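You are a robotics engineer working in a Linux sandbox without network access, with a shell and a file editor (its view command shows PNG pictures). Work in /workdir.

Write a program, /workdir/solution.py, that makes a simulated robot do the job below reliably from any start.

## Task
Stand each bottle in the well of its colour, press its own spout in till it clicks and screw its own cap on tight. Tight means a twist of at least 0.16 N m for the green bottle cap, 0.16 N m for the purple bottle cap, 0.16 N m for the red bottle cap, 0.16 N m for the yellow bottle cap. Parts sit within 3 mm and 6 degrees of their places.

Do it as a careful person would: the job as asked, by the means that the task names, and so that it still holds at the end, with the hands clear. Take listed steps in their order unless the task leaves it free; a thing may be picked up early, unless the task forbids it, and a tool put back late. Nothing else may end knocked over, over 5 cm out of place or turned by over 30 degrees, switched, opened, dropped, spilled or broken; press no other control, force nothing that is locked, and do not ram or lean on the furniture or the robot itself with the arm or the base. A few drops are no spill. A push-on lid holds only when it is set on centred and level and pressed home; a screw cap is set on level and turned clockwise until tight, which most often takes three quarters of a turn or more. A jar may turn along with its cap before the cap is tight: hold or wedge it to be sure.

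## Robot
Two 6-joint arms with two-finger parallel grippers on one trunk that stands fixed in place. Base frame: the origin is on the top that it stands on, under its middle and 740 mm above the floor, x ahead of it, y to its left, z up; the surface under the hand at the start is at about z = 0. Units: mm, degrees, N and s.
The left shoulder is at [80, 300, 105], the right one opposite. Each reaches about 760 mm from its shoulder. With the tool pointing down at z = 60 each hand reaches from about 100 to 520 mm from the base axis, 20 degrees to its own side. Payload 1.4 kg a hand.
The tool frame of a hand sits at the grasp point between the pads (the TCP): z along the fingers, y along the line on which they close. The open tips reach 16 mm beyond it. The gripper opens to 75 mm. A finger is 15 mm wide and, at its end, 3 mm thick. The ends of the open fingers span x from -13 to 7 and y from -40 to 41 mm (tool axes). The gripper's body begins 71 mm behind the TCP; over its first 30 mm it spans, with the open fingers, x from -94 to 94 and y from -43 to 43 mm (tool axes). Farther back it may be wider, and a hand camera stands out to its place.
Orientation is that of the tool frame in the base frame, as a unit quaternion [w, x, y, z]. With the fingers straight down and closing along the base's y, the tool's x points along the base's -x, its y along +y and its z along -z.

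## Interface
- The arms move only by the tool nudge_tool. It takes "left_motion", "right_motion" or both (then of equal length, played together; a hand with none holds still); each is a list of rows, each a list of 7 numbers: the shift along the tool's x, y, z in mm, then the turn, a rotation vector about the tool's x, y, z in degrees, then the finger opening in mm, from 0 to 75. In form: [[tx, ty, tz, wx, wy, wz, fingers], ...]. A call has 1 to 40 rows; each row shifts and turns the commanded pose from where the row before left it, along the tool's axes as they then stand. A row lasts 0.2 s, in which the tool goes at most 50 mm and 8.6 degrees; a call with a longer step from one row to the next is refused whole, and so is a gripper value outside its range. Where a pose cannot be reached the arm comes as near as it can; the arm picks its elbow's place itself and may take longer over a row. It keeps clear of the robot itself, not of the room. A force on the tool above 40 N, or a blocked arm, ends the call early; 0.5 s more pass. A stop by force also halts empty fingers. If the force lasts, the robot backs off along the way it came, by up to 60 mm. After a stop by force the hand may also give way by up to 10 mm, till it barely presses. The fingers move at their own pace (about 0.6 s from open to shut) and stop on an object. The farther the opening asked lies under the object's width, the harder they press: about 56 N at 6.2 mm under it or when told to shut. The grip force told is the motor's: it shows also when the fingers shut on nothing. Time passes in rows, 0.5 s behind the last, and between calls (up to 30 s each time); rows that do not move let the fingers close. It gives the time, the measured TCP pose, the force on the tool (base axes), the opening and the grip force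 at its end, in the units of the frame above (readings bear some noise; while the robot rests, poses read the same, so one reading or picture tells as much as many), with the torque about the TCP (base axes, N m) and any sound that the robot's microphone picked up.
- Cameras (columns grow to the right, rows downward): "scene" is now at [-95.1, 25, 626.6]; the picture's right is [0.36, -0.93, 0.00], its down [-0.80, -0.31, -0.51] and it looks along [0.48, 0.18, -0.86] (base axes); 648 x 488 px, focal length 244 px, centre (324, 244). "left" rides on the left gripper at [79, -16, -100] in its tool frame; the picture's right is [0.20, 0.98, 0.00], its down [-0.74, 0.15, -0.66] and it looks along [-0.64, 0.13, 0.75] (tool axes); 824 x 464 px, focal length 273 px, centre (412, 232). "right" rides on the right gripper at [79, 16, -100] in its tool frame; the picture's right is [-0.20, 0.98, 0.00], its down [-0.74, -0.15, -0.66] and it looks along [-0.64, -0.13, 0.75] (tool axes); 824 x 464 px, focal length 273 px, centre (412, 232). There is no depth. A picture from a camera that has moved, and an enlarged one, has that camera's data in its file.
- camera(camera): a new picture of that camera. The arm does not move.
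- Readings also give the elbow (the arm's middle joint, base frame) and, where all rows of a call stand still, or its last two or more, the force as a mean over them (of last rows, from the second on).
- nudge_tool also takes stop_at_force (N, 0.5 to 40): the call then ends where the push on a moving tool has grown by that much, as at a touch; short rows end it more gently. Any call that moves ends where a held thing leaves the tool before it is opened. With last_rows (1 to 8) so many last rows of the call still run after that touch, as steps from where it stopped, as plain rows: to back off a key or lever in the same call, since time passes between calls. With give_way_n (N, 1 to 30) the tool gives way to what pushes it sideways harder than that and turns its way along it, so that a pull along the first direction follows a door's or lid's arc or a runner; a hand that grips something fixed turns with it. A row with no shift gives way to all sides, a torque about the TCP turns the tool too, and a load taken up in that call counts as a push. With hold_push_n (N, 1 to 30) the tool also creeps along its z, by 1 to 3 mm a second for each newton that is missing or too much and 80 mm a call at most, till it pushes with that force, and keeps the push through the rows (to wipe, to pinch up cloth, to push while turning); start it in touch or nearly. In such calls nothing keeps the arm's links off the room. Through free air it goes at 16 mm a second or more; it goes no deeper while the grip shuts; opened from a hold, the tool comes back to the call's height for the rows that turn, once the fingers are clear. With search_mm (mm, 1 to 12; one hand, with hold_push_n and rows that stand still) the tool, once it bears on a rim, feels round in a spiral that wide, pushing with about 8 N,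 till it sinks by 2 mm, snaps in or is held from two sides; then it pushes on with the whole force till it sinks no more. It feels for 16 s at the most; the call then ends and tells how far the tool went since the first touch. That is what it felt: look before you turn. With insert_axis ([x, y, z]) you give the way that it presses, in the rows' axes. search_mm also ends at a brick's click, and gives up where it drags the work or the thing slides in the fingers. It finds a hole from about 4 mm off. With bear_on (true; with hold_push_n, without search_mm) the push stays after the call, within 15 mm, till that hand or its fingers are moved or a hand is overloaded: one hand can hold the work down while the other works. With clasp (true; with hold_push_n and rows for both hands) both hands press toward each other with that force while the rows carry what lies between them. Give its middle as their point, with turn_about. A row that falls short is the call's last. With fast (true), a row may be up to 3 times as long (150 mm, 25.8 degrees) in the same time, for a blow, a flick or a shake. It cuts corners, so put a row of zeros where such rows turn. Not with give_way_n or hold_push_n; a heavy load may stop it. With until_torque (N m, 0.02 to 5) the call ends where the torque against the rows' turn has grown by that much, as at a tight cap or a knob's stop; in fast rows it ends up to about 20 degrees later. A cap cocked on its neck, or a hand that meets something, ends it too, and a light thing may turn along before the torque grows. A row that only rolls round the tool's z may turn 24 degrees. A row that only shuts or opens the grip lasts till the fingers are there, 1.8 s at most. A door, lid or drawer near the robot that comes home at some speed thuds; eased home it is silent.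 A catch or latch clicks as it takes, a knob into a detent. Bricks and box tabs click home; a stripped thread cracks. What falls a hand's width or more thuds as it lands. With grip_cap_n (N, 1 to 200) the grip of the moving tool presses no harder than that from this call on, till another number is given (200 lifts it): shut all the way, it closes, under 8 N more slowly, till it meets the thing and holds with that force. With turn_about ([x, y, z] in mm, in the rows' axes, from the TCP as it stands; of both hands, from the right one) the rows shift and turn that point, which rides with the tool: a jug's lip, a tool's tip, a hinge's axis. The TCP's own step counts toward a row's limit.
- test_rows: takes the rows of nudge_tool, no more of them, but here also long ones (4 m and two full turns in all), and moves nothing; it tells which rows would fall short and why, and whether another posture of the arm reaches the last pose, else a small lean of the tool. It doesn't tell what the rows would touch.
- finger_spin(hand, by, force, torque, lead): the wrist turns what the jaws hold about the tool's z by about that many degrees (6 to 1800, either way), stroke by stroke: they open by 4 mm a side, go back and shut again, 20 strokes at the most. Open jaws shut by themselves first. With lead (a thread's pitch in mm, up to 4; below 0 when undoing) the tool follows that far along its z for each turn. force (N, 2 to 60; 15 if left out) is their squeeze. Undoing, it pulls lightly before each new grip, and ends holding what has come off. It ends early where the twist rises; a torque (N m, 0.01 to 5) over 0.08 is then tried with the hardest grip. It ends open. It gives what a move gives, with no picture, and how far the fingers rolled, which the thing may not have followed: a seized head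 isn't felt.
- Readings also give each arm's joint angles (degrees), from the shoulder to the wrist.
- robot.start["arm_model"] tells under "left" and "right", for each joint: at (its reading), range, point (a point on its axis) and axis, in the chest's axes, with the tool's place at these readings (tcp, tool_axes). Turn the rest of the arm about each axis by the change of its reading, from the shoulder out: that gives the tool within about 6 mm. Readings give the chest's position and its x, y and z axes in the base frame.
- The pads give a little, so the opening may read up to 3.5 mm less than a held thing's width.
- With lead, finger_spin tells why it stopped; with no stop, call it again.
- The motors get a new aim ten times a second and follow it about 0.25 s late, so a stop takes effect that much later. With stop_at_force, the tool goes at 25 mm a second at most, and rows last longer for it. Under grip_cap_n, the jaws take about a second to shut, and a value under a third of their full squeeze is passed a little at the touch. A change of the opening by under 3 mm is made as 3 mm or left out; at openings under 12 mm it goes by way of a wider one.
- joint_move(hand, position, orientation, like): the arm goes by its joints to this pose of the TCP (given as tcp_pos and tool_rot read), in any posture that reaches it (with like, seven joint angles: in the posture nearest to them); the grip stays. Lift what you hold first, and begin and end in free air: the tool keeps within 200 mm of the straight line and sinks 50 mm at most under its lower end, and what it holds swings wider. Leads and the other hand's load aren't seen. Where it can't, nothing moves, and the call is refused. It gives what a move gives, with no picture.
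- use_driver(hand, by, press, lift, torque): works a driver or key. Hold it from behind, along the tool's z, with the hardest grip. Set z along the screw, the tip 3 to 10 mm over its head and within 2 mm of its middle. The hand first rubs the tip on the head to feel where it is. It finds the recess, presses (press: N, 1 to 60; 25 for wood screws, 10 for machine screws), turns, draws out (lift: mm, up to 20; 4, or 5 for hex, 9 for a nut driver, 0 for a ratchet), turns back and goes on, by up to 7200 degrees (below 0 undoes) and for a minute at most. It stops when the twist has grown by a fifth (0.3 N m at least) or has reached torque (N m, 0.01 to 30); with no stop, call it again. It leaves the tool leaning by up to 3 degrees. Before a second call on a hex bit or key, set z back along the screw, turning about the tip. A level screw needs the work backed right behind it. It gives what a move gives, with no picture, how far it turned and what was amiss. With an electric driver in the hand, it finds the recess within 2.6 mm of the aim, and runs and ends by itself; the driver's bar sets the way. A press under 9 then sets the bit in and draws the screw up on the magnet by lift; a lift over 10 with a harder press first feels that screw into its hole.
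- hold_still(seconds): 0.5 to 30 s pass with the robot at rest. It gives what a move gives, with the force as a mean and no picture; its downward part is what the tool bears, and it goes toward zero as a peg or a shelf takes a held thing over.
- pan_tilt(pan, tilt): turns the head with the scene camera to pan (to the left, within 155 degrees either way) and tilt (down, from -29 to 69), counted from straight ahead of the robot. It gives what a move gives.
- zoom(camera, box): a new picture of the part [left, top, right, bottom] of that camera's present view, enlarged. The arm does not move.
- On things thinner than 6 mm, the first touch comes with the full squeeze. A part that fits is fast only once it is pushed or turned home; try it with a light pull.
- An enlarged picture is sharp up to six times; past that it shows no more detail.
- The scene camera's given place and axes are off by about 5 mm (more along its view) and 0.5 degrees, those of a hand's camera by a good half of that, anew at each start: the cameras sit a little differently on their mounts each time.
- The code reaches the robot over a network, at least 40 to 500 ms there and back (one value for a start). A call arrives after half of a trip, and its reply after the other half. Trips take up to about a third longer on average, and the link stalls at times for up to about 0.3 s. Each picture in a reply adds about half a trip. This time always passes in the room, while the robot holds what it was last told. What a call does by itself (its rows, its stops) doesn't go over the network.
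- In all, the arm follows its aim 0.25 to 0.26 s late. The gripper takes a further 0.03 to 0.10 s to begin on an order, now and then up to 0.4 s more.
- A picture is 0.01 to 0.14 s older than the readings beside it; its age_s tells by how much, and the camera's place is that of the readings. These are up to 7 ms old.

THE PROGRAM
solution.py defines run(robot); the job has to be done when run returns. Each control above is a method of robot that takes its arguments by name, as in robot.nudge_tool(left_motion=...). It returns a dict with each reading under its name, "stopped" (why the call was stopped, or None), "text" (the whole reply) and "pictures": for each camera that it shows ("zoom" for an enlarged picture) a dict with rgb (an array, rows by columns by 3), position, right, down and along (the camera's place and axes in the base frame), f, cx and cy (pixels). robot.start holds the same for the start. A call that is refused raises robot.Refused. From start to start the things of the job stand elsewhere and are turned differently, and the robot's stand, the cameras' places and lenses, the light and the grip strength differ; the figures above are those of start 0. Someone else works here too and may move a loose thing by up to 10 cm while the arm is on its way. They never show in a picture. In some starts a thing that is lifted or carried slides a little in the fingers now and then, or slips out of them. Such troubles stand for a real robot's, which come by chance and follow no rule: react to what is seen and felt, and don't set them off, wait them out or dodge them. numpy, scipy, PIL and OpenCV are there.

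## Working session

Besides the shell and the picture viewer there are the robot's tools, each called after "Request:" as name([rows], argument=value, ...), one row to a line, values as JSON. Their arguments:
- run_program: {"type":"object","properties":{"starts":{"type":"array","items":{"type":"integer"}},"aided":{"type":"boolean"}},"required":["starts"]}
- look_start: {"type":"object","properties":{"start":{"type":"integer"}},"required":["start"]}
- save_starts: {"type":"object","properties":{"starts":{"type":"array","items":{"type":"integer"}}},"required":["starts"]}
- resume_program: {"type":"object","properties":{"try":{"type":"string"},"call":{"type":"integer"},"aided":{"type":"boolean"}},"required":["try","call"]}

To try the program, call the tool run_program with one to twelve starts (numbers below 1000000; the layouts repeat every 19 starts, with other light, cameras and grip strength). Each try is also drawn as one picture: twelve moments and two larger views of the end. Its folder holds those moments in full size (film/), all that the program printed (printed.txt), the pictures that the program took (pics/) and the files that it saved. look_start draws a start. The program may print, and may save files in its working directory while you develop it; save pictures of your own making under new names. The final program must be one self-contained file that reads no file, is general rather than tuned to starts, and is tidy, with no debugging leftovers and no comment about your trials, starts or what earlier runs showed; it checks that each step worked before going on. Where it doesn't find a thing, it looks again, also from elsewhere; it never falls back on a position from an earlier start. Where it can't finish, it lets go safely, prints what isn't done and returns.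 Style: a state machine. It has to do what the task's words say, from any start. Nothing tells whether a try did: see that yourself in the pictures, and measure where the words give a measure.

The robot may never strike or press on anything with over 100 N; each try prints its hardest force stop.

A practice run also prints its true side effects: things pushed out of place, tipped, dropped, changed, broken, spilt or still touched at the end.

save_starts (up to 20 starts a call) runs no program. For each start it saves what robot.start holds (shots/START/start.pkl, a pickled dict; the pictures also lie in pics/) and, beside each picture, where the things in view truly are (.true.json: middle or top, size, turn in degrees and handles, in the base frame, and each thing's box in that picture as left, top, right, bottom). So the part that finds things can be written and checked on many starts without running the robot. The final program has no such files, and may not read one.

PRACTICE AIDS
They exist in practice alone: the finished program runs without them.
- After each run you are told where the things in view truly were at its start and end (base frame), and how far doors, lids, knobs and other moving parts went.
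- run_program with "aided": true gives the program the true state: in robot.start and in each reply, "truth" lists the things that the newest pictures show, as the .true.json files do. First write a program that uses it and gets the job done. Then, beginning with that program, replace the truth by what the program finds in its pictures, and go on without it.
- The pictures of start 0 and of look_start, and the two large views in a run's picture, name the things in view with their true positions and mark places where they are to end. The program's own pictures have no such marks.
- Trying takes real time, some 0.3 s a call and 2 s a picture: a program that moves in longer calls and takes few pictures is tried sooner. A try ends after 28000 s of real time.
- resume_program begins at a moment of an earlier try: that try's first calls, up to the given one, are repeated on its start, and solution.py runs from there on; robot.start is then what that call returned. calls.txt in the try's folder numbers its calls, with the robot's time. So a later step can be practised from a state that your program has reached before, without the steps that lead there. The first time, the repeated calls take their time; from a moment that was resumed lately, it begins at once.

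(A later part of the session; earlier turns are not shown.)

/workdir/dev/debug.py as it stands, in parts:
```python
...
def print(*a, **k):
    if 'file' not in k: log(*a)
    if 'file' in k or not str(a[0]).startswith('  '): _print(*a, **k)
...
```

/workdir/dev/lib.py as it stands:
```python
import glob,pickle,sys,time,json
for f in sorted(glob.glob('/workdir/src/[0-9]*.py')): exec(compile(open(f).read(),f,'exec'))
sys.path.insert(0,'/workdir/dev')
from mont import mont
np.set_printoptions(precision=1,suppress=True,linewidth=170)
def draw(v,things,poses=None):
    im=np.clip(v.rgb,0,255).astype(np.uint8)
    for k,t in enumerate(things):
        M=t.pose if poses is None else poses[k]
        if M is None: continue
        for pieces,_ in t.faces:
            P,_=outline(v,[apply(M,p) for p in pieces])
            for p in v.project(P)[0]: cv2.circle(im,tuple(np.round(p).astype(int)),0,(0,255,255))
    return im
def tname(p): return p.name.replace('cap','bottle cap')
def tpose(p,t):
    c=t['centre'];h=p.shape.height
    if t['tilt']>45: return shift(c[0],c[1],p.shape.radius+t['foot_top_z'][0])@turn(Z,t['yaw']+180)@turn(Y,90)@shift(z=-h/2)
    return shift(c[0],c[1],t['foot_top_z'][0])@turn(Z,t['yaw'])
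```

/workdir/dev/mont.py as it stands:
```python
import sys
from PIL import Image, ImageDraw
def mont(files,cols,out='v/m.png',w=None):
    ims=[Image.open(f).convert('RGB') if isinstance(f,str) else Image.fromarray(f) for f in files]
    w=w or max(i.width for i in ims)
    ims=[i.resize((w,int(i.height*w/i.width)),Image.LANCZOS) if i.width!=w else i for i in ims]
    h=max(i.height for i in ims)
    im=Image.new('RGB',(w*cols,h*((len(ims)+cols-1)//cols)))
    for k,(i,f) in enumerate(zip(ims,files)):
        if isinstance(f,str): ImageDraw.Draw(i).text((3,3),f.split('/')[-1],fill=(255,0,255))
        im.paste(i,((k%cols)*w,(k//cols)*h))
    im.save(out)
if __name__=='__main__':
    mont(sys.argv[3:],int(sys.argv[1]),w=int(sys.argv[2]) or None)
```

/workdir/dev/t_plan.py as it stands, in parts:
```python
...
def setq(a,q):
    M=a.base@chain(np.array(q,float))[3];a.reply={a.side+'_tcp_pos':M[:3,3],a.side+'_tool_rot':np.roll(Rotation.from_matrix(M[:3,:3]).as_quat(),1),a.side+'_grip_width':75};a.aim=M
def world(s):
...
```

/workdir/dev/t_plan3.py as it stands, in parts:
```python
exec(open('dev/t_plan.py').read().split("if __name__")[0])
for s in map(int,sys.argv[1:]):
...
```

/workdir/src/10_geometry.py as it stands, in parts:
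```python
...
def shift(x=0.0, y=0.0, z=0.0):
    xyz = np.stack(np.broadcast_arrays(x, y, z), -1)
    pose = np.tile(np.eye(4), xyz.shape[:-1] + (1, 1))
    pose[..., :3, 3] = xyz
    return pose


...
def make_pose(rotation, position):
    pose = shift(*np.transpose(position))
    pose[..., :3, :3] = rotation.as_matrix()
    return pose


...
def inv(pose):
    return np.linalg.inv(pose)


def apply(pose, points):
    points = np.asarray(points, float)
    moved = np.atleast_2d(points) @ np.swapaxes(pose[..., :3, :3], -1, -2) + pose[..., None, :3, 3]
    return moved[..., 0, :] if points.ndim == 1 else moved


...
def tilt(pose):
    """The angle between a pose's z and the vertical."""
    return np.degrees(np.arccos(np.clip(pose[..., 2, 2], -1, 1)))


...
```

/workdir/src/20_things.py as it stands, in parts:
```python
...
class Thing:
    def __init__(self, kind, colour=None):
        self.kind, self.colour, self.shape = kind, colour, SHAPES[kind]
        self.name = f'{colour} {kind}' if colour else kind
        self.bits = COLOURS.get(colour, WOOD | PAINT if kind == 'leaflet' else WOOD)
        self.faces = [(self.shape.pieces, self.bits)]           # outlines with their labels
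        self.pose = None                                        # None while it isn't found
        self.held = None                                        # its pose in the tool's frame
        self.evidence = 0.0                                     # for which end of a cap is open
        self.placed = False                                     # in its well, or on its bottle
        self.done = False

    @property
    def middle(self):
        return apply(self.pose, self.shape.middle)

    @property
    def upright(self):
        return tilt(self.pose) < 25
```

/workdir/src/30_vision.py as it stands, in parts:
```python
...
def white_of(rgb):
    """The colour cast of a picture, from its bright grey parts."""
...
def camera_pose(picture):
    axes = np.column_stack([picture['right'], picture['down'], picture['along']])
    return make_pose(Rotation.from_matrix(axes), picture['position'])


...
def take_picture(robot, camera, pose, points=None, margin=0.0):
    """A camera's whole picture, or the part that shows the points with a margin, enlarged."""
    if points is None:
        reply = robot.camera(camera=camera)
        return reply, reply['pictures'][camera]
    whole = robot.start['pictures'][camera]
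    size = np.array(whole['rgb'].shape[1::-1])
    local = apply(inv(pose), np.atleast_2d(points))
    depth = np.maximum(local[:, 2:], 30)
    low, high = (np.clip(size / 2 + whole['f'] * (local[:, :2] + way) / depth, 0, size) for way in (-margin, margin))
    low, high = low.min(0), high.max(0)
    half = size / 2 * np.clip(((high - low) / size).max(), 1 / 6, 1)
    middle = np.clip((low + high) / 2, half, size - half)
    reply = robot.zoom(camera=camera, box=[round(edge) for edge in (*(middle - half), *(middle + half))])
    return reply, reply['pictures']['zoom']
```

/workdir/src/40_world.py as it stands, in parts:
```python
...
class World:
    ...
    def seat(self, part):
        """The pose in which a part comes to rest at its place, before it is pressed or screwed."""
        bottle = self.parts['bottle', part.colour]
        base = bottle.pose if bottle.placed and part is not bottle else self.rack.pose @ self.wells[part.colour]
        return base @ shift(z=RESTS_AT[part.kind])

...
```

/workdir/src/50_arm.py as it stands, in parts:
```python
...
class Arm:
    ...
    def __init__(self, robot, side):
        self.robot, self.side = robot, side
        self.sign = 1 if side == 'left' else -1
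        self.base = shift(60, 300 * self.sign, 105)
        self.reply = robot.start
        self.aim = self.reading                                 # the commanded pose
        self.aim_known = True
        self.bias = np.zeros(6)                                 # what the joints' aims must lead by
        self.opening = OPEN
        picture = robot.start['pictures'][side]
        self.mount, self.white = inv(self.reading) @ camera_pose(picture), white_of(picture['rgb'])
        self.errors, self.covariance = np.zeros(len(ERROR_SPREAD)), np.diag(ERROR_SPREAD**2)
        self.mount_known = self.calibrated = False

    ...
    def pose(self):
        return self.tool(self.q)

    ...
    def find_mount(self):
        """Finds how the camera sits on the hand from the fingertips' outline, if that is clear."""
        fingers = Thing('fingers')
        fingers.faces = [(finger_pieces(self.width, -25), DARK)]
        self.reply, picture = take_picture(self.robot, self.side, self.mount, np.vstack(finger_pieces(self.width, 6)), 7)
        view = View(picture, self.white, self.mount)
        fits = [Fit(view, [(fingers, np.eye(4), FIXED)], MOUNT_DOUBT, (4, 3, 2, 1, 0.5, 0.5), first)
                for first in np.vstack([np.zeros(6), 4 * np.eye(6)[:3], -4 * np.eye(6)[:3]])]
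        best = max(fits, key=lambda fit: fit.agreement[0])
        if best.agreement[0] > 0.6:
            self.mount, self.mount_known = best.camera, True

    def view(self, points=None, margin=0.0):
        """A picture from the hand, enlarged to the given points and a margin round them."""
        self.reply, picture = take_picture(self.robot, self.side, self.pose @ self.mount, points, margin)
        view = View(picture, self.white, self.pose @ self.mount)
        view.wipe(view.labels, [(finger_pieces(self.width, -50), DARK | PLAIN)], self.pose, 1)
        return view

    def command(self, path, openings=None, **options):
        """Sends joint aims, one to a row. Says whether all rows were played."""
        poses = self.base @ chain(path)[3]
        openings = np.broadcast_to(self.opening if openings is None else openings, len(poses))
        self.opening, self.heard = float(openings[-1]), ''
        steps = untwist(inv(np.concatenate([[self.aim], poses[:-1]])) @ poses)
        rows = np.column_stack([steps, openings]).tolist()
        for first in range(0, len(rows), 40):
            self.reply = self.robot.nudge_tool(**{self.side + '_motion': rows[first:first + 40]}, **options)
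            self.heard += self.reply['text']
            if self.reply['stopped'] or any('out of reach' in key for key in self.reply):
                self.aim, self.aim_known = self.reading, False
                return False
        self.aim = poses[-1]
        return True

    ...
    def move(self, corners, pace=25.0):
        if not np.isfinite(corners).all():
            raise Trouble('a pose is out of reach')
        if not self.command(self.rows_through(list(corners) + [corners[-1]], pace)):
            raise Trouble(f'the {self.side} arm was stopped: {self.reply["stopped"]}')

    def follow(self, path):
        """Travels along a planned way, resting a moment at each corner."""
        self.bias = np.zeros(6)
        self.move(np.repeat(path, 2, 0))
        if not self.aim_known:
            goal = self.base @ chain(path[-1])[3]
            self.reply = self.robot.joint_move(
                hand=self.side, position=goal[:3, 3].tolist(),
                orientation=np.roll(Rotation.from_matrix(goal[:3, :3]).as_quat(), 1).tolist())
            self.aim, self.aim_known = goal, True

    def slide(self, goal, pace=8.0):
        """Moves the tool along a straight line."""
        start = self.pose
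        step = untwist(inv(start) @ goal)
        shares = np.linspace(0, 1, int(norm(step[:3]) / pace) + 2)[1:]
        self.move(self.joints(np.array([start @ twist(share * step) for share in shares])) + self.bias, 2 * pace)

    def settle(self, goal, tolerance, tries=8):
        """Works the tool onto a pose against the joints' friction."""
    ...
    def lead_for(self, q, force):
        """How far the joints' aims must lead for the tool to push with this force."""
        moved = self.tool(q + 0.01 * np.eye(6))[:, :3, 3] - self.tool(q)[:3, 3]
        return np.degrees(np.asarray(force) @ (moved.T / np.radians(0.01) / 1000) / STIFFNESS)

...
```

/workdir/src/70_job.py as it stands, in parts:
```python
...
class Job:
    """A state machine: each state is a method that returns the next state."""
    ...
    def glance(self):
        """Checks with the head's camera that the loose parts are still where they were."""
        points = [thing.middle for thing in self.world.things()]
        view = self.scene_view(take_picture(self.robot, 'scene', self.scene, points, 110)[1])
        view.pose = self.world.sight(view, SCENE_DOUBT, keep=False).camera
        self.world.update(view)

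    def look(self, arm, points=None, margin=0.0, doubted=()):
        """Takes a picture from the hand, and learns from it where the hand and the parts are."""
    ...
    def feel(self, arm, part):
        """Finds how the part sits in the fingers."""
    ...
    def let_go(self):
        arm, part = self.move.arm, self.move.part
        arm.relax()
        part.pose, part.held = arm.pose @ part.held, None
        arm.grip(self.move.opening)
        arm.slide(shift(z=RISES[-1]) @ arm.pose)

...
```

```bash
cd /workdir && cat > dev/ed.py <<'E'
import glob
def sub(f,a,b,n=1):
    f=glob.glob(f'/workdir/src/{f}*')[0] if f[0].isdigit() else f
    s=open(f).read();assert a in s,(f,a);open(f,'w').write(s.replace(a,b,n))
def between(f,a,b,new):
    f=glob.glob(f'/workdir/src/{f}*')[0] if f[0].isdigit() else f
    s=open(f).read();i=s.index(a);j=s.index(b,i) if b else len(s);open(f,'w').write(s[:i]+new+s[j:])
E
python - <<'E'
from dev.ed import *
sub('30',"""        reply = robot.camera(camera=camera)
        return reply, reply['pictures'][camera]""","        return robot.camera(camera=camera)['pictures'][camera]")
sub('30',"""    reply = robot.zoom(camera=camera, box=[round(edge) for edge in (*(middle - half), *(middle + half))])
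    return reply, reply['pictures']['zoom']""","    return robot.zoom(camera=camera, box=[round(edge) for edge in (*(middle - half), *(middle + half))])['pictures']['zoom']")
sub('70',"points, 110)[1])","points, 110))")
sub('50',"self.reply, picture = take_picture(self.robot, self.side, self.mount,","picture = take_picture(self.robot, self.side, self.mount,")
sub('50',"self.reply, picture = take_picture(self.robot, self.side, self.pose @ self.mount, points, margin)\n","picture = take_picture(self.robot, self.side, self.pose @ self.mount, points, margin)\n        self.reading = camera_pose(picture) @ inv(self.given_mount)\n")
sub('50',"        self.reply = robot.start\n","        self.note(robot.start)\n")
sub('50',"        self.mount, self.white = inv(self.reading) @ camera_pose(picture), white_of(picture['rgb'])","        self.mount = self.given_mount = inv(self.reading) @ camera_pose(picture)\n        self.white = white_of(picture['rgb'])")
between('50',"    @property\n    def reading","    @property\n    def q",'''    def note(self, reply):
        rotation = Rotation.from_quat(np.roll(reply[self.side + '_tool_rot'], -1))
        self.reply, self.reading = reply, make_pose(rotation, reply[self.side + '_tcp_pos'])

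''')
sub('50',"self.reply = self.robot.nudge_tool(**{self.side + '_motion': rows[first:first + 40]}, **options)","self.note(self.robot.nudge_tool(**{self.side + '_motion': rows[first:first + 40]}, **options))")
sub('50',"self.reply = self.robot.joint_move(","self.note(self.robot.joint_move(")
sub('50',".as_quat(), 1).tolist())",".as_quat(), 1).tolist()))")
sub('dev/t_plan.py',";a.aim=M",";a.aim=a.reading=M")
E
python build.py --stop "state=='fit' and job.move.part.kind!='bottle'"
```

```text
(no output)
```

Request:
run_program(starts=[6], aided=true)

```text
start 6: the program ran to its end; ended at 347 s after 231 calls; force stops 0; side effects: paste yellow spout is still touched; picture: runs/010_start6/film.png
truly, at the start (base frame, mm): green bottle middle [322.0, 231.0, 44.0], turned 0.0 degrees; purple bottle middle [478.0, 83.0, 44.0], turned -38.0 degrees; red bottle middle [545.0, 312.0, 44.0], turned 97.0 degrees; yellow bottle middle [409.0, 260.0, 44.0], turned 141.0 degrees; green spout middle [300.0, -222.0, 11.0], turned 7.0 degrees; green bottle cap middle [389.0, 27.0, 16.0], turned -162.0 degrees; purple spout middle [219.0, -102.0, 11.0], turned 131.0 degrees; purple bottle cap middle [429.0, -47.0, 16.0], turned -40.0 degrees; red spout middle [292.0, 182.0, 11.0], turned -36.0 degrees; red bottle cap middle [363.0, -82.0, 16.0], turned 87.0 degrees; yellow spout middle [52.0, 86.0, 11.0], turned -175.0 degrees; yellow bottle cap middle [232.0, -184.0, 16.0], turned 7.0 degrees; bottle leaflet middle [567.0, -130.0, 133.0], turned -134.0 degrees; spout board middle [140.0, -13.0, 8.0], turned -135.0 degrees
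truly, at the end (base frame, mm): green bottle middle [492.0, 226.0, 52.0], turned -45.0 degrees; purple bottle middle [442.0, 175.0, 52.0], turned -45.0 degrees; green spout middle [300.0, -222.0, 11.0], turned 7.0 degrees; green bottle cap middle [389.0, 27.0, 16.0], turned -162.0 degrees; purple spout middle [219.0, -102.0, 11.0], turned 131.0 degrees; purple bottle cap middle [429.0, -47.0, 16.0], turned -40.0 degrees; red bottle cap middle [363.0, -82.0, 16.0], turned 87.0 degrees; yellow spout middle [334.0, 70.0, 129.0], turned 178.0 degrees; yellow bottle cap middle [232.0, -184.0, 16.0], turned 7.0 degrees; spout board middle [140.0, -13.0, 8.0], turned -135.0 degrees; bottle leaflet middle [567.0, -130.0, 133.0], turned -134.0 degrees
calls 231 done gb pb rb yb
```

```bash
cd /workdir; cut -c1-260 runs/010_start6/log.txt | head -90
```

```text
[0] == fold t=0 cpu=0
[2] == survey t=8 cpu=0
[11] fit [-0.7  0.1 -1.1 -0.  -0.4  0. ] [3.2 3.4 0.8] rack:0.67 board:0.81 green bottle:0.62 purple bottle:0.70 red bottle:0.66 yellow bottle:0.58 green cap:0.90 purple cap:0.92 red cap:0.81 yellow cap:0.95 green spout:0.98 purple spout:0.94 red spout:0.95 ye
[11] == choose t=0 cpu=4
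[12] fit [-2.9 -1.9 -0.5 -0.5 -0.6  0.9] [1.4 1.8 1.1] rack:0.43 board:0.72 green bottle:0.61 purple bottle:0.65 red bottle:0.61 yellow bottle:0.52 green cap:0.85 purple cap:0.94 red cap:0.95 yellow cap:0.96 green spout:0.92 purple spout:0.99 red spout:0.95 ye
[12] == calibrate t=0 cpu=5
[15] fit [ 5.6  0.3 -2.7  4.2  1.1 -1.8] [0.2 0.3 0.3] rack:0.88
[17] fit [ 7.1 -2.   0.5  1.2  0.5  0.1] [0.5 0.5 0.4] rack:0.62
[19] fit [-1.5 -0.5 -0.8  0.2 -0.9 -0.6] [0.4 0.5 0.3] rack:0.66
[21] fit [-0.7 -1.  -1.7 -0.4  0.1  0. ] [0.2 0.1 0.2] rack:0.72
[23] fit [ 0.5 -0.3 -1.3 -0.  -0.1 -0.3] [0.7 0.6 0.3] rack:0.56
[25] fit [ 0.2  0.4 -0.   0.1  0.2  0. ] [0.3 0.4 0.3] rack:0.56
[25] == choose t=0 cpu=8
[27] fit [-2.  -0.6  1.1 -0.5 -0.4  0.8] [1.4 1.7 1.2] rack:0.42 board:0.71 green bottle:0.59 purple bottle:0.66 red bottle:0.57 green cap:0.82 purple cap:0.91 red cap:0.93 yellow cap:0.98 purple spout:0.98 red spout:0.96 yellow spout:0.87
[27] == approach green bottle left  cost 2.3 w36 o50.0 pitch 70 t=0 cpu=9
[29] fit [-0.2 -0.4  0.2  0.1 -0.3  0.1] [0.3 0.3 0.4] rack:0.69 green bottle:0.69 green cap:0.72 purple cap:0.79 red cap:0.76 red spout:0.88
[32] fit [-0.1 -0.5  0.4  0.  -0.  -0.1] [0.2 0.3 0.3] rack:0.67 green bottle:0.97 red spout:0.95
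[32] == grasp green bottle left  cost 2.2 w36 o50.0 pitch 69 t=0 cpu=10
[43] fit [ 0. -0.  0.  0.  0.  0.] [0. 0. 0.] green bottle:0.64[ 0.5  0.  -2. ]
[43] == carry t=0 cpu=10
[44] == fit t=85 cpu=10
[50] fit [ 0.  -0.3 -0.4  0.   0.1  0.1] [0.3 0.2 0.2] rack:0.83 red bottle:0.98 green cap:0.61 purple cap:0.89 red cap:0.87
[51] fit [ 0.  0.  0. -0.  0. -0.] [0. 0. 0.] green bottle:0.59[ 0.4 -0.3 -0.3]
[54] fit [ 0.1  0.3 -0.4 -0.   0.1  0.1] [0.3 0.2 0.2] rack:0.80 red bottle:0.98 green cap:0.59 purple cap:0.85 red cap:0.87
[55] fit [ 0. -0. -0.  0. -0.  0.] [0. 0. 0.] green bottle:0.64[-0.4  0.3  1.3]
[64]   in 15.5 [ 0.2  0.8 16.1] [-1.6, 0.8, -1.0]
[65]   in -3 [ 1.   0.5 -1. ] [0.5, 0.2, 1.0]
[69] fit [ 0.  -0.7 -0.1 -0.  -0.  -0. ] [0.3 0.2 0.2] rack:0.86 green bottle:0.48 purple bottle:0.46 red bottle:0.98 green cap:0.59 purple cap:0.91 red cap:0.86
[69] == choose t=0 cpu=11
[71] fit [-2.4  1.2 -2.3 -0.1 -0.5 -0.1] [1.4 1.5 1.1] rack:0.47 board:0.77 purple bottle:0.67 red bottle:0.60 yellow bottle:0.59 green cap:0.82 purple cap:0.91 red cap:0.93 yellow cap:0.96 red spout:0.97 yellow spout:0.91
[71] == approach purple bottle left  cost 2.3 w36 o50.0 pitch 68 t=0 cpu=12
[74] fit [-0.1  0.1  0.9  0.  -0.   0. ] [0.6 0.6 0.4] green bottle:0.48 purple bottle:0.79 green cap:0.95 purple cap:0.87 red cap:0.91
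[77] fit [-0.  -0.   0.3  0.  -0.   0. ] [0.7 0.7 0.5] purple bottle:0.97 green cap:0.93 purple cap:0.93
[77] == grasp purple bottle left  cost 2.1 w36 o50.0 pitch 69 t=0 cpu=12
[90] fit [-0. -0.  0.  0.  0.  0.] [0. 0. 0.] purple bottle:0.63[ 0.9  0.2 -2.4]
[90] == carry t=0 cpu=13
[91] == fit t=146 cpu=13
[100] fit [0.2 0.6 0.  0.  0.  0.1] [0.2 0.1 0.1] rack:0.78 green bottle:0.26 red bottle:0.72 green cap:0.68 purple cap:0.92 red cap:0.92 green spout:0.85
[101] fit [-0.  0.  0. -0.  0. -0.] [0. 0. 0.] purple bottle:0.62[ 0.4 -0.4 -0.5]
[108] fit [ 0.  -0.1 -0.3  0.   0.  -0. ] [0.2 0.1 0.1] rack:0.75 green bottle:0.28 red bottle:0.74 green cap:0.69 purple cap:0.91 red cap:0.91 green spout:0.92
[109] fit [ 0. -0. -0.  0. -0.  0.] [0. 0. 0.] purple bottle:0.60[-0.6  0.4  1.6]
[118]   in 15.5 [ 0.7 -0.3 16.6] [-0.1, -1.1, -0.9]
[119]   in -3 [ 1.6 -0.2 -0.5] [-0.1, -0.5, -0.5]
[123] fit [-0.3 -0.3 -0.1 -0.   0.  -0. ] [0.2 0.1 0.1] rack:0.80 green bottle:0.27 purple bottle:0.49 red bottle:0.70 green cap:0.67 purple cap:0.93 red cap:0.92 green spout:0.86
[123] == choose t=0 cpu=13
[125] fit [-2.6  0.3 -2.7 -0.1 -0.5 -0. ] [1.4 1.5 1. ] rack:0.43 board:0.73 green bottle:0.19 purple bottle:0.26 red bottle:0.60 yellow bottle:0.60 green cap:0.85 purple cap:0.92 red cap:0.94 yellow cap:0.94 green spout:0.91 purple spout:0.98 red spout:0.96 y
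[125] == approach red bottle left  cost 2.2 w36 o50.0 pitch 67 t=0 cpu=15
[128] fit [-0.1 -0.1  1.   0.  -0.1  0. ] [0.6 0.7 0.5] green bottle:0.70 red bottle:0.95
[131] fit [ 0.  -0.3  0.2 -0.   0.   0. ] [0.6 0.6 0.5] green bottle:0.99 red bottle:0.99
[131] == grasp red bottle left  cost 2.2 w36 o50.0 pitch 68 t=0 cpu=15
[141] fit [ 0. -0.  0.  0.  0.  0.] [0. 0. 0.] red bottle:0.59[ 0.3  0.1 -2.7]
[141] == carry t=0 cpu=15
[142] == fit t=222 cpu=26
[147] fit [ 0.2  0.7 -0.4  0.1 -0.   0. ] [0.2 0.2 0.2] rack:0.77 green bottle:0.28 purple bottle:0.23 yellow bottle:1.04 green cap:0.73 purple cap:0.87 red cap:0.91 yellow cap:0.74 green spout:0.86
[148] fit [-0.  0.  0. -0. -0. -0.] [0. 0. 0.] red bottle:0.61[ 0.3 -0.4 -0.2]
[154] fit [ 0.  -0.  -0.1  0.  -0.   0. ] [0.2 0.2 0.2] rack:0.78 green bottle:0.26 purple bottle:0.25 yellow bottle:1.01 green cap:0.71 purple cap:0.79 red cap:0.90 green spout:0.85
[155] fit [ 0. -0.  0.  0.  0.  0.] [0. 0. 0.] red bottle:0.61[ 0.3 -0.1 -0.3]
[163]   in 15.5 [ 0.2 -0.1 19.1] [0.1, 0.0, 0.1]
[164]   in -3 [ 0.6 -0.7  0.7] [-0.4, 1.2, -0.3]
[168] fit [ 0.  -0.1 -0.1  0.  -0.  -0. ] [0.2 0.2 0.2] rack:0.79 green bottle:0.27 purple bottle:0.24 red bottle:0.43 yellow bottle:1.00 green cap:0.70 purple cap:0.80 red cap:0.91 yellow cap:0.73 green spout:0.89
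[168] == choose t=0 cpu=26
[170] fit [-2.2  0.7 -2.6 -0.1 -0.5 -0. ] [1.4 1.4 1. ] rack:0.46 board:0.77 green bottle:0.23 purple bottle:0.24 yellow bottle:0.63 green cap:0.83 purple cap:0.92 red cap:0.90 yellow cap:0.96 green spout:0.96 purple spout:0.97 red spout:0.95 yellow spout:0.91
[170] == approach yellow bottle left  cost 2.5 w36 o50.0 pitch 67 t=0 cpu=27
[173] fit [-0.6 -0.1  0.3 -0.1  0.1 -0. ] [0.5 0.5 0.6] rack:0.50 green bottle:0.30 purple bottle:0.31 yellow bottle:0.84
[176] fit [ 0.5 -0.  -0.3 -0.1 -0.1 -0. ] [0.3 0.3 0.3] rack:0.64 green bottle:0.27 purple bottle:0.25 red bottle:0.38 yellow bottle:0.98
[176] == grasp yellow bottle left  cost 2.2 w36 o50.0 pitch 68 t=0 cpu=28
[189] fit [-0. -0.  0.  0.  0.  0.] [0. 0. 0.] yellow bottle:0.74[-0.6  0.4 -0.2]
[189] == carry t=0 cpu=28
[190] == fit t=287 cpu=29
[199] fit [-0.2  0.3 -0.   0.1 -0.1  0.1] [0.2 0.2 0.2] rack:0.76 green bottle:0.24 purple bottle:0.26 red bottle:0.23 red cap:0.95 yellow cap:0.84 green spout:0.82 purple spout:0.84
[200] fit [ 0.  0.  0. -0.  0. -0.] [0. 0. 0.] yellow bottle:0.74[ 1.3 -0.4 -2.3]
[202] fit [-0.3 -0.1 -0.   0.1 -0.  -0.1] [0.2 0.2 0.2] rack:0.75 green bottle:0.21 purple bottle:0.24 red bottle:0.26 red cap:0.92 yellow cap:0.84 green spout:0.83 purple spout:0.88
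[203] fit [-0.  0.  0. -0.  0. -0.] [0. 0. 0.] yellow bottle:0.74[ 0.1 -0.  -0.3]
[205]   in 15.5 [-0.1  0.4 18.4] [0.6, 0.0, -0.3]
[206]   in -3 [0.1 0.1 1.6] [0.0, -0.2, -0.1]
[210] fit [-0.2 -0.3 -0.1  0.  -0.  -0. ] [0.2 0.2 0.2] rack:0.77 green bottle:0.24 purple bottle:0.27 red bottle:0.26 yellow bottle:0.52 red cap:0.95 yellow cap:0.80 green spout:0.83 purple spout:0.85
[210] == choose t=0 cpu=29
[212] fit [-1.6 -0.4 -2.3  0.  -0.5  0. ] [1.3 1.4 1. ] rack:0.43 board:0.73 green bottle:0.22 purple bottle:0.23 yellow bottle:0.29 purple cap:0.91 red cap:0.92 yellow cap:0.92 green spout:0.94 purple spout:0.98 red spout:0.96 yellow spout:0.84
[212] == approach yellow spout left  cost 4.8 w20.4 o34.4 pitch 68 t=0 cpu=30
[215] fit [-0.1  0.   0.3 -0.1 -0.  -0. ] [0.9 0.9 0.5] board:0.80 purple cap:0.70 red cap:0.84 yellow cap:0.92 green spout:0.85 purple spout:0.89 yellow spout:0.94
[218] fit [-0. -0. -0.  0. -0. -0.] [0.9 0.9 0.7] yellow spout:0.92
[218] == grasp yellow spout left  cost 4.9 w20.4 o34.4 pitch 70 t=0 cpu=31
[230] fit [-0. -0.  0.  0. -0.  0.] [0. 0. 0.] yellow spout:0.73[ 1.1 -0.  -1. ]
[230] == carry t=0 cpu=31
[231] == fit t=347 cpu=32
```

```bash
cd /workdir && R=runs/010_start6; python dev/mont.py 2 824 $R/d0054_fit.jpg $R/d0055_fit.jpg $R/d0168_fit.jpg $R/d0218_fit.jpg $R/d0230_fit.jpg $R/d0212_fit.jpg
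```

```text
(no output)
```

View /workdir/v/m.png

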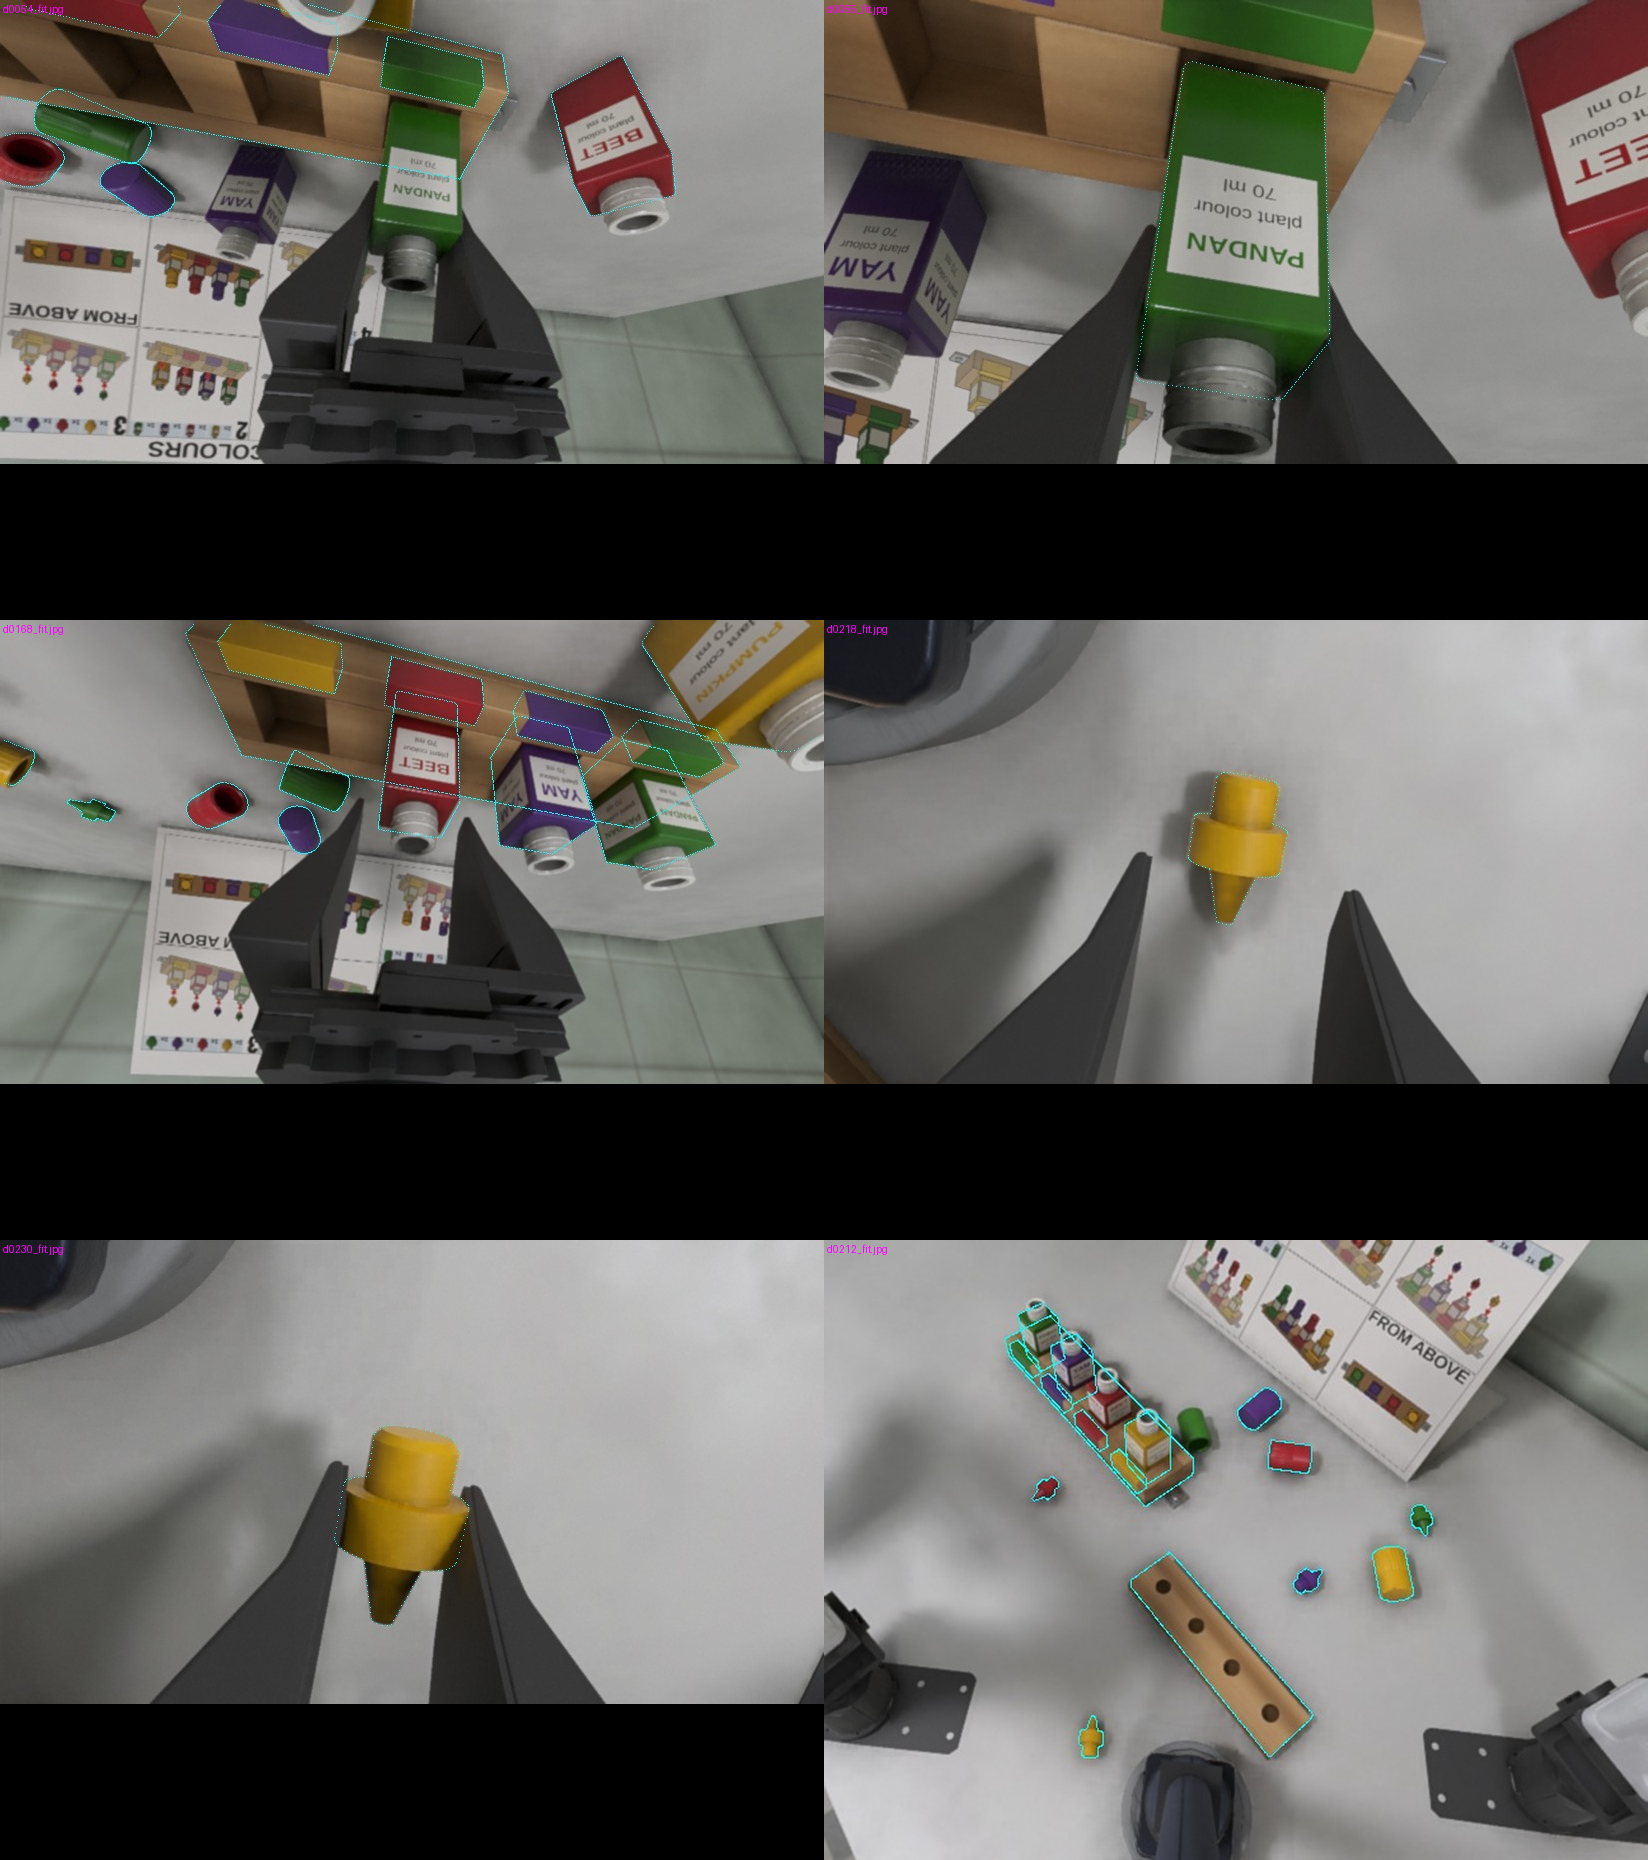

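```bash
cd /workdir && cat > dev/x1.py <<'E'
def xfit(self):
    arm, part = self.move.arm, self.move.part
    def tool(rise): return shift(z=rise) @ self.world.seat(part) @ self.spin @ inv(part.held)
    def rel(): return (inv(self.world.parts['bottle',part.colour].pose)@arm.pose@part.held)[:3,3]
    for rise in (15, 8):
        arm.slide(tool(rise)); arm.settle(tool(rise), 1.0)
        self.look(arm); self.feel(arm, part)
    arm.settle(tool(8), 0.4)
    self.look(arm, apply(self.world.seat(part),[0,0,5]), 25)
    print('pitch',tilt(arm.pose)-90,'q',arm.q,'w',arm.width,'lead/10N',arm.lead_for(arm.q,[0,0,-10]))
    for rise in (3,0,-3):
        arm.slide(tool(rise), 2); print(rise, rel(), arm.reply['left_force'],arm.reply['left_moment'])
    self.look(arm, apply(self.world.seat(part),[0,0,5]), 25)
    q=arm.q
    for F in (2,4,6,8,10,13,16,20):
        arm.command([q+arm.lead_for(q,[0,0,-F])]*3)
        print(F, rel(), arm.q-q, arm.reply['left_mean force'],arm.reply['stopped'],[l for l in arm.heard.split('\n') if 'click' in l or 'sound' in l])
        if F in(8,20): self.look(arm, apply(self.world.seat(part),[0,0,5]), 25)
        if 'click' in arm.heard: break
    self.let_go(); part.placed=True
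    self.look(arm); self.look(arm, apply(self.world.seat(part),[0,0,5]), 25)
    print(G['truth']['yellow spout'], G['truth']['yellow bottle'])
Job.fit=xfit
E
python build.py --resume 010 231 --extra dev/x1.py
```

```text
['/workdir/runs/010_start6/s0231_fit.pkl']
```

Request:
resume_program(try="010_start6", call=231, aided=true)

```text
start 6: the program ran to its end; ended at 390 s after 45 calls; force stops 0; side effects: none; picture: runs/011_start6/film.png
truly, at the start (base frame, mm): green bottle middle [322.0, 231.0, 44.0], turned 0.0 degrees; purple bottle middle [478.0, 83.0, 44.0], turned -38.0 degrees; red bottle middle [545.0, 312.0, 44.0], turned 97.0 degrees; yellow bottle middle [409.0, 260.0, 44.0], turned 141.0 degrees; green spout middle [300.0, -222.0, 11.0], turned 7.0 degrees; green bottle cap middle [389.0, 27.0, 16.0], turned -162.0 degrees; purple spout middle [219.0, -102.0, 11.0], turned 131.0 degrees; purple bottle cap middle [429.0, -47.0, 16.0], turned -40.0 degrees; red spout middle [292.0, 182.0, 11.0], turned -36.0 degrees; red bottle cap middle [363.0, -82.0, 16.0], turned 87.0 degrees; yellow spout middle [52.0, 86.0, 11.0], turned -175.0 degrees; yellow bottle cap middle [232.0, -184.0, 16.0], turned 7.0 degrees; bottle leaflet middle [567.0, -130.0, 133.0], turned -134.0 degrees; spout board middle [140.0, -13.0, 8.0], turned -135.0 degrees
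truly, at the end (base frame, mm): green bottle middle [492.0, 226.0, 52.0], turned -45.0 degrees; purple bottle middle [442.0, 175.0, 52.0], turned -45.0 degrees; red bottle middle [390.0, 124.0, 52.0], turned 46.0 degrees; yellow bottle middle [338.0, 73.0, 52.0], turned 135.0 degrees; green spout middle [300.0, -222.0, 11.0], turned 7.0 degrees; green bottle cap middle [389.0, 27.0, 16.0], turned -162.0 degrees; purple spout middle [219.0, -102.0, 11.0], turned 131.0 degrees; purple bottle cap middle [429.0, -47.0, 16.0], turned -40.0 degrees; red bottle cap middle [363.0, -82.0, 16.0], turned 87.0 degrees; yellow spout middle [338.0, 73.0, 104.0], turned -180.0 degrees; yellow bottle cap middle [232.0, -184.0, 16.0], turned 7.0 degrees; spout board middle [140.0, -13.0, 8.0], turned -135.0 degrees; bottle leaflet middle [567.0, -130.0, 133.0], turned -134.0 degrees
pitch 18.58779273685373 q [-61.8 -14.1  50.7  -3.4  53.8 -35.8] w 19.6 lead/10N [-0.   2.1  2.6  7.2 -4.5 -0. ]
3 [ 0.7 -0.1 87.6] [-0.4, -0.2, 1.0] [0.01, 0.02, -0.01]
0 [-0.1  0.1 84.9] [-0.2, 0.2, 1.0] [0.0, 0.03, 0.0]
-3 [-0.   0.1 83. ] [-1.2, 0.7, 0.7] [0.05, 0.02, -0.01]
2 [-1.1 -1.  81.1] [-0.   0.   0.   0.7 -0.3 -0.2] [1.36, -0.85, 0.53] None []
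4 [-1.4 -1.2 80.2] [-0.  -0.1  0.4  0.2 -0.6  0. ] [0.91, -1.17, 2.92] None []
6 [-1.1 -1.9 79. ] [-0.  -0.1  0.6 -0.2 -0.8 -0.2] [0.91, 0.72, 4.03] None []
8 [-1.2 -2.3 78.5] [-0.  -0.1  0.6 -0.1 -1.   0. ] [1.42, -1.92, 5.31] None []
10 [-1.9 -3.2 79.8] [ 0.1 -0.1  0.5  0.4 -1.4 -0.5] [1.49, -0.22, 6.2] None []
13 [-2.5 -4.  78.4] [ 0.1 -0.3  0.8  0.4 -1.8 -0.5] [1.68, -1.64, 9.67] None []
16 [-2.5 -4.7 77. ] [-0.  -0.   0.8  0.5 -1.8 -0.8] [1.57, -0.19, 12.23] None []
20 [-2.8 -6.3 75.3] [-0.2 -0.1  1.1  0.3 -2.2 -1.2] [2.63, -0.34, 14.47] None []
{'name': 'yellow spout', 'centre': [338.0, 73.0, 104.0], 'size': [21.0, 21.0, 32.0], 'yaw': -180.0, 'tilt': 0, 'foot_top_z': [88.0, 120.0]} {'name': 'yellow bottle', 'centre': [338.0, 73.0, 52.0], 'size': [36.0, 36.0, 88.0], 'yaw': 135.0, 'tilt': 0, 'foot_top_z': [8.0, 96.0]}
calls 276 done gb pb rb yb
```

```bash
cd /workdir && R=runs/011_start6; cut -c1-200 $R/log.txt | grep -a fit; python dev/mont.py 2 824 $R/d*.jpg; ls $R
```

```text
[231] == xfit t=0 cpu=0
[241] fit [-1.2  0.4 -0.5 -0.  -0.  -0.1] [0.5 0.3 0.3] rack:0.51 red bottle:0.31 yellow bottle:0.38
[242] fit [ 0. -0. -0.  0. -0.  0.] [0. 0. 0.] yellow spout:0.64[-0.2  0.1  0.3]
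[249] fit [-1.  -0.1 -0.3 -0.  -0.  -0.1] [0.4 0.3 0.3] rack:0.51 yellow bottle:0.47
[250] fit [ 0. -0. -0.  0.  0.  0.] [0. 0. 0.] yellow spout:0.60[-0.2  0.1  0.3]
[257] fit [-0.   0.1  0.  -0.   0.   0. ] [0.7 0.6 0.4] red bottle:0.49 yellow bottle:1.24
[261] fit [-0.  -0.   0.2 -0.  -0.   0. ] [0.7 0.6 0.4] yellow bottle:0.89
[266] fit [-0.1 -0.   1.6 -0.1 -0.1  0. ] [0.7 0.6 0.4] yellow bottle:0.74
[271] fit [0. 0. 0. 0. 0. 0.] [0.8 0.8 0.7] 
[275] fit [-1.2  0.3  0.2 -0.   0.1  0. ] [0.4 0.3 0.3] rack:0.55 red bottle:0.33 yellow bottle:0.34 yellow spout:0.62
[276] fit [-0.3  0.1  0.1 -0.   0.   0. ] [0.6 0.5 0.4] red bottle:0.47 yellow bottle:0.44 yellow spout:0.66
calls.txt
d0241_fit.jpg
d0242_fit.jpg
d0249_fit.jpg
d0250_fit.jpg
d0257_fit.jpg
d0261_fit.jpg
d0266_fit.jpg
d0271_fit.jpg
d0275_fit.jpg
d0276_fit.jpg
film
film.png
log.txt
pics
printed.txt
s0231_xfit.pkl
solution.py
trace.pkl
```

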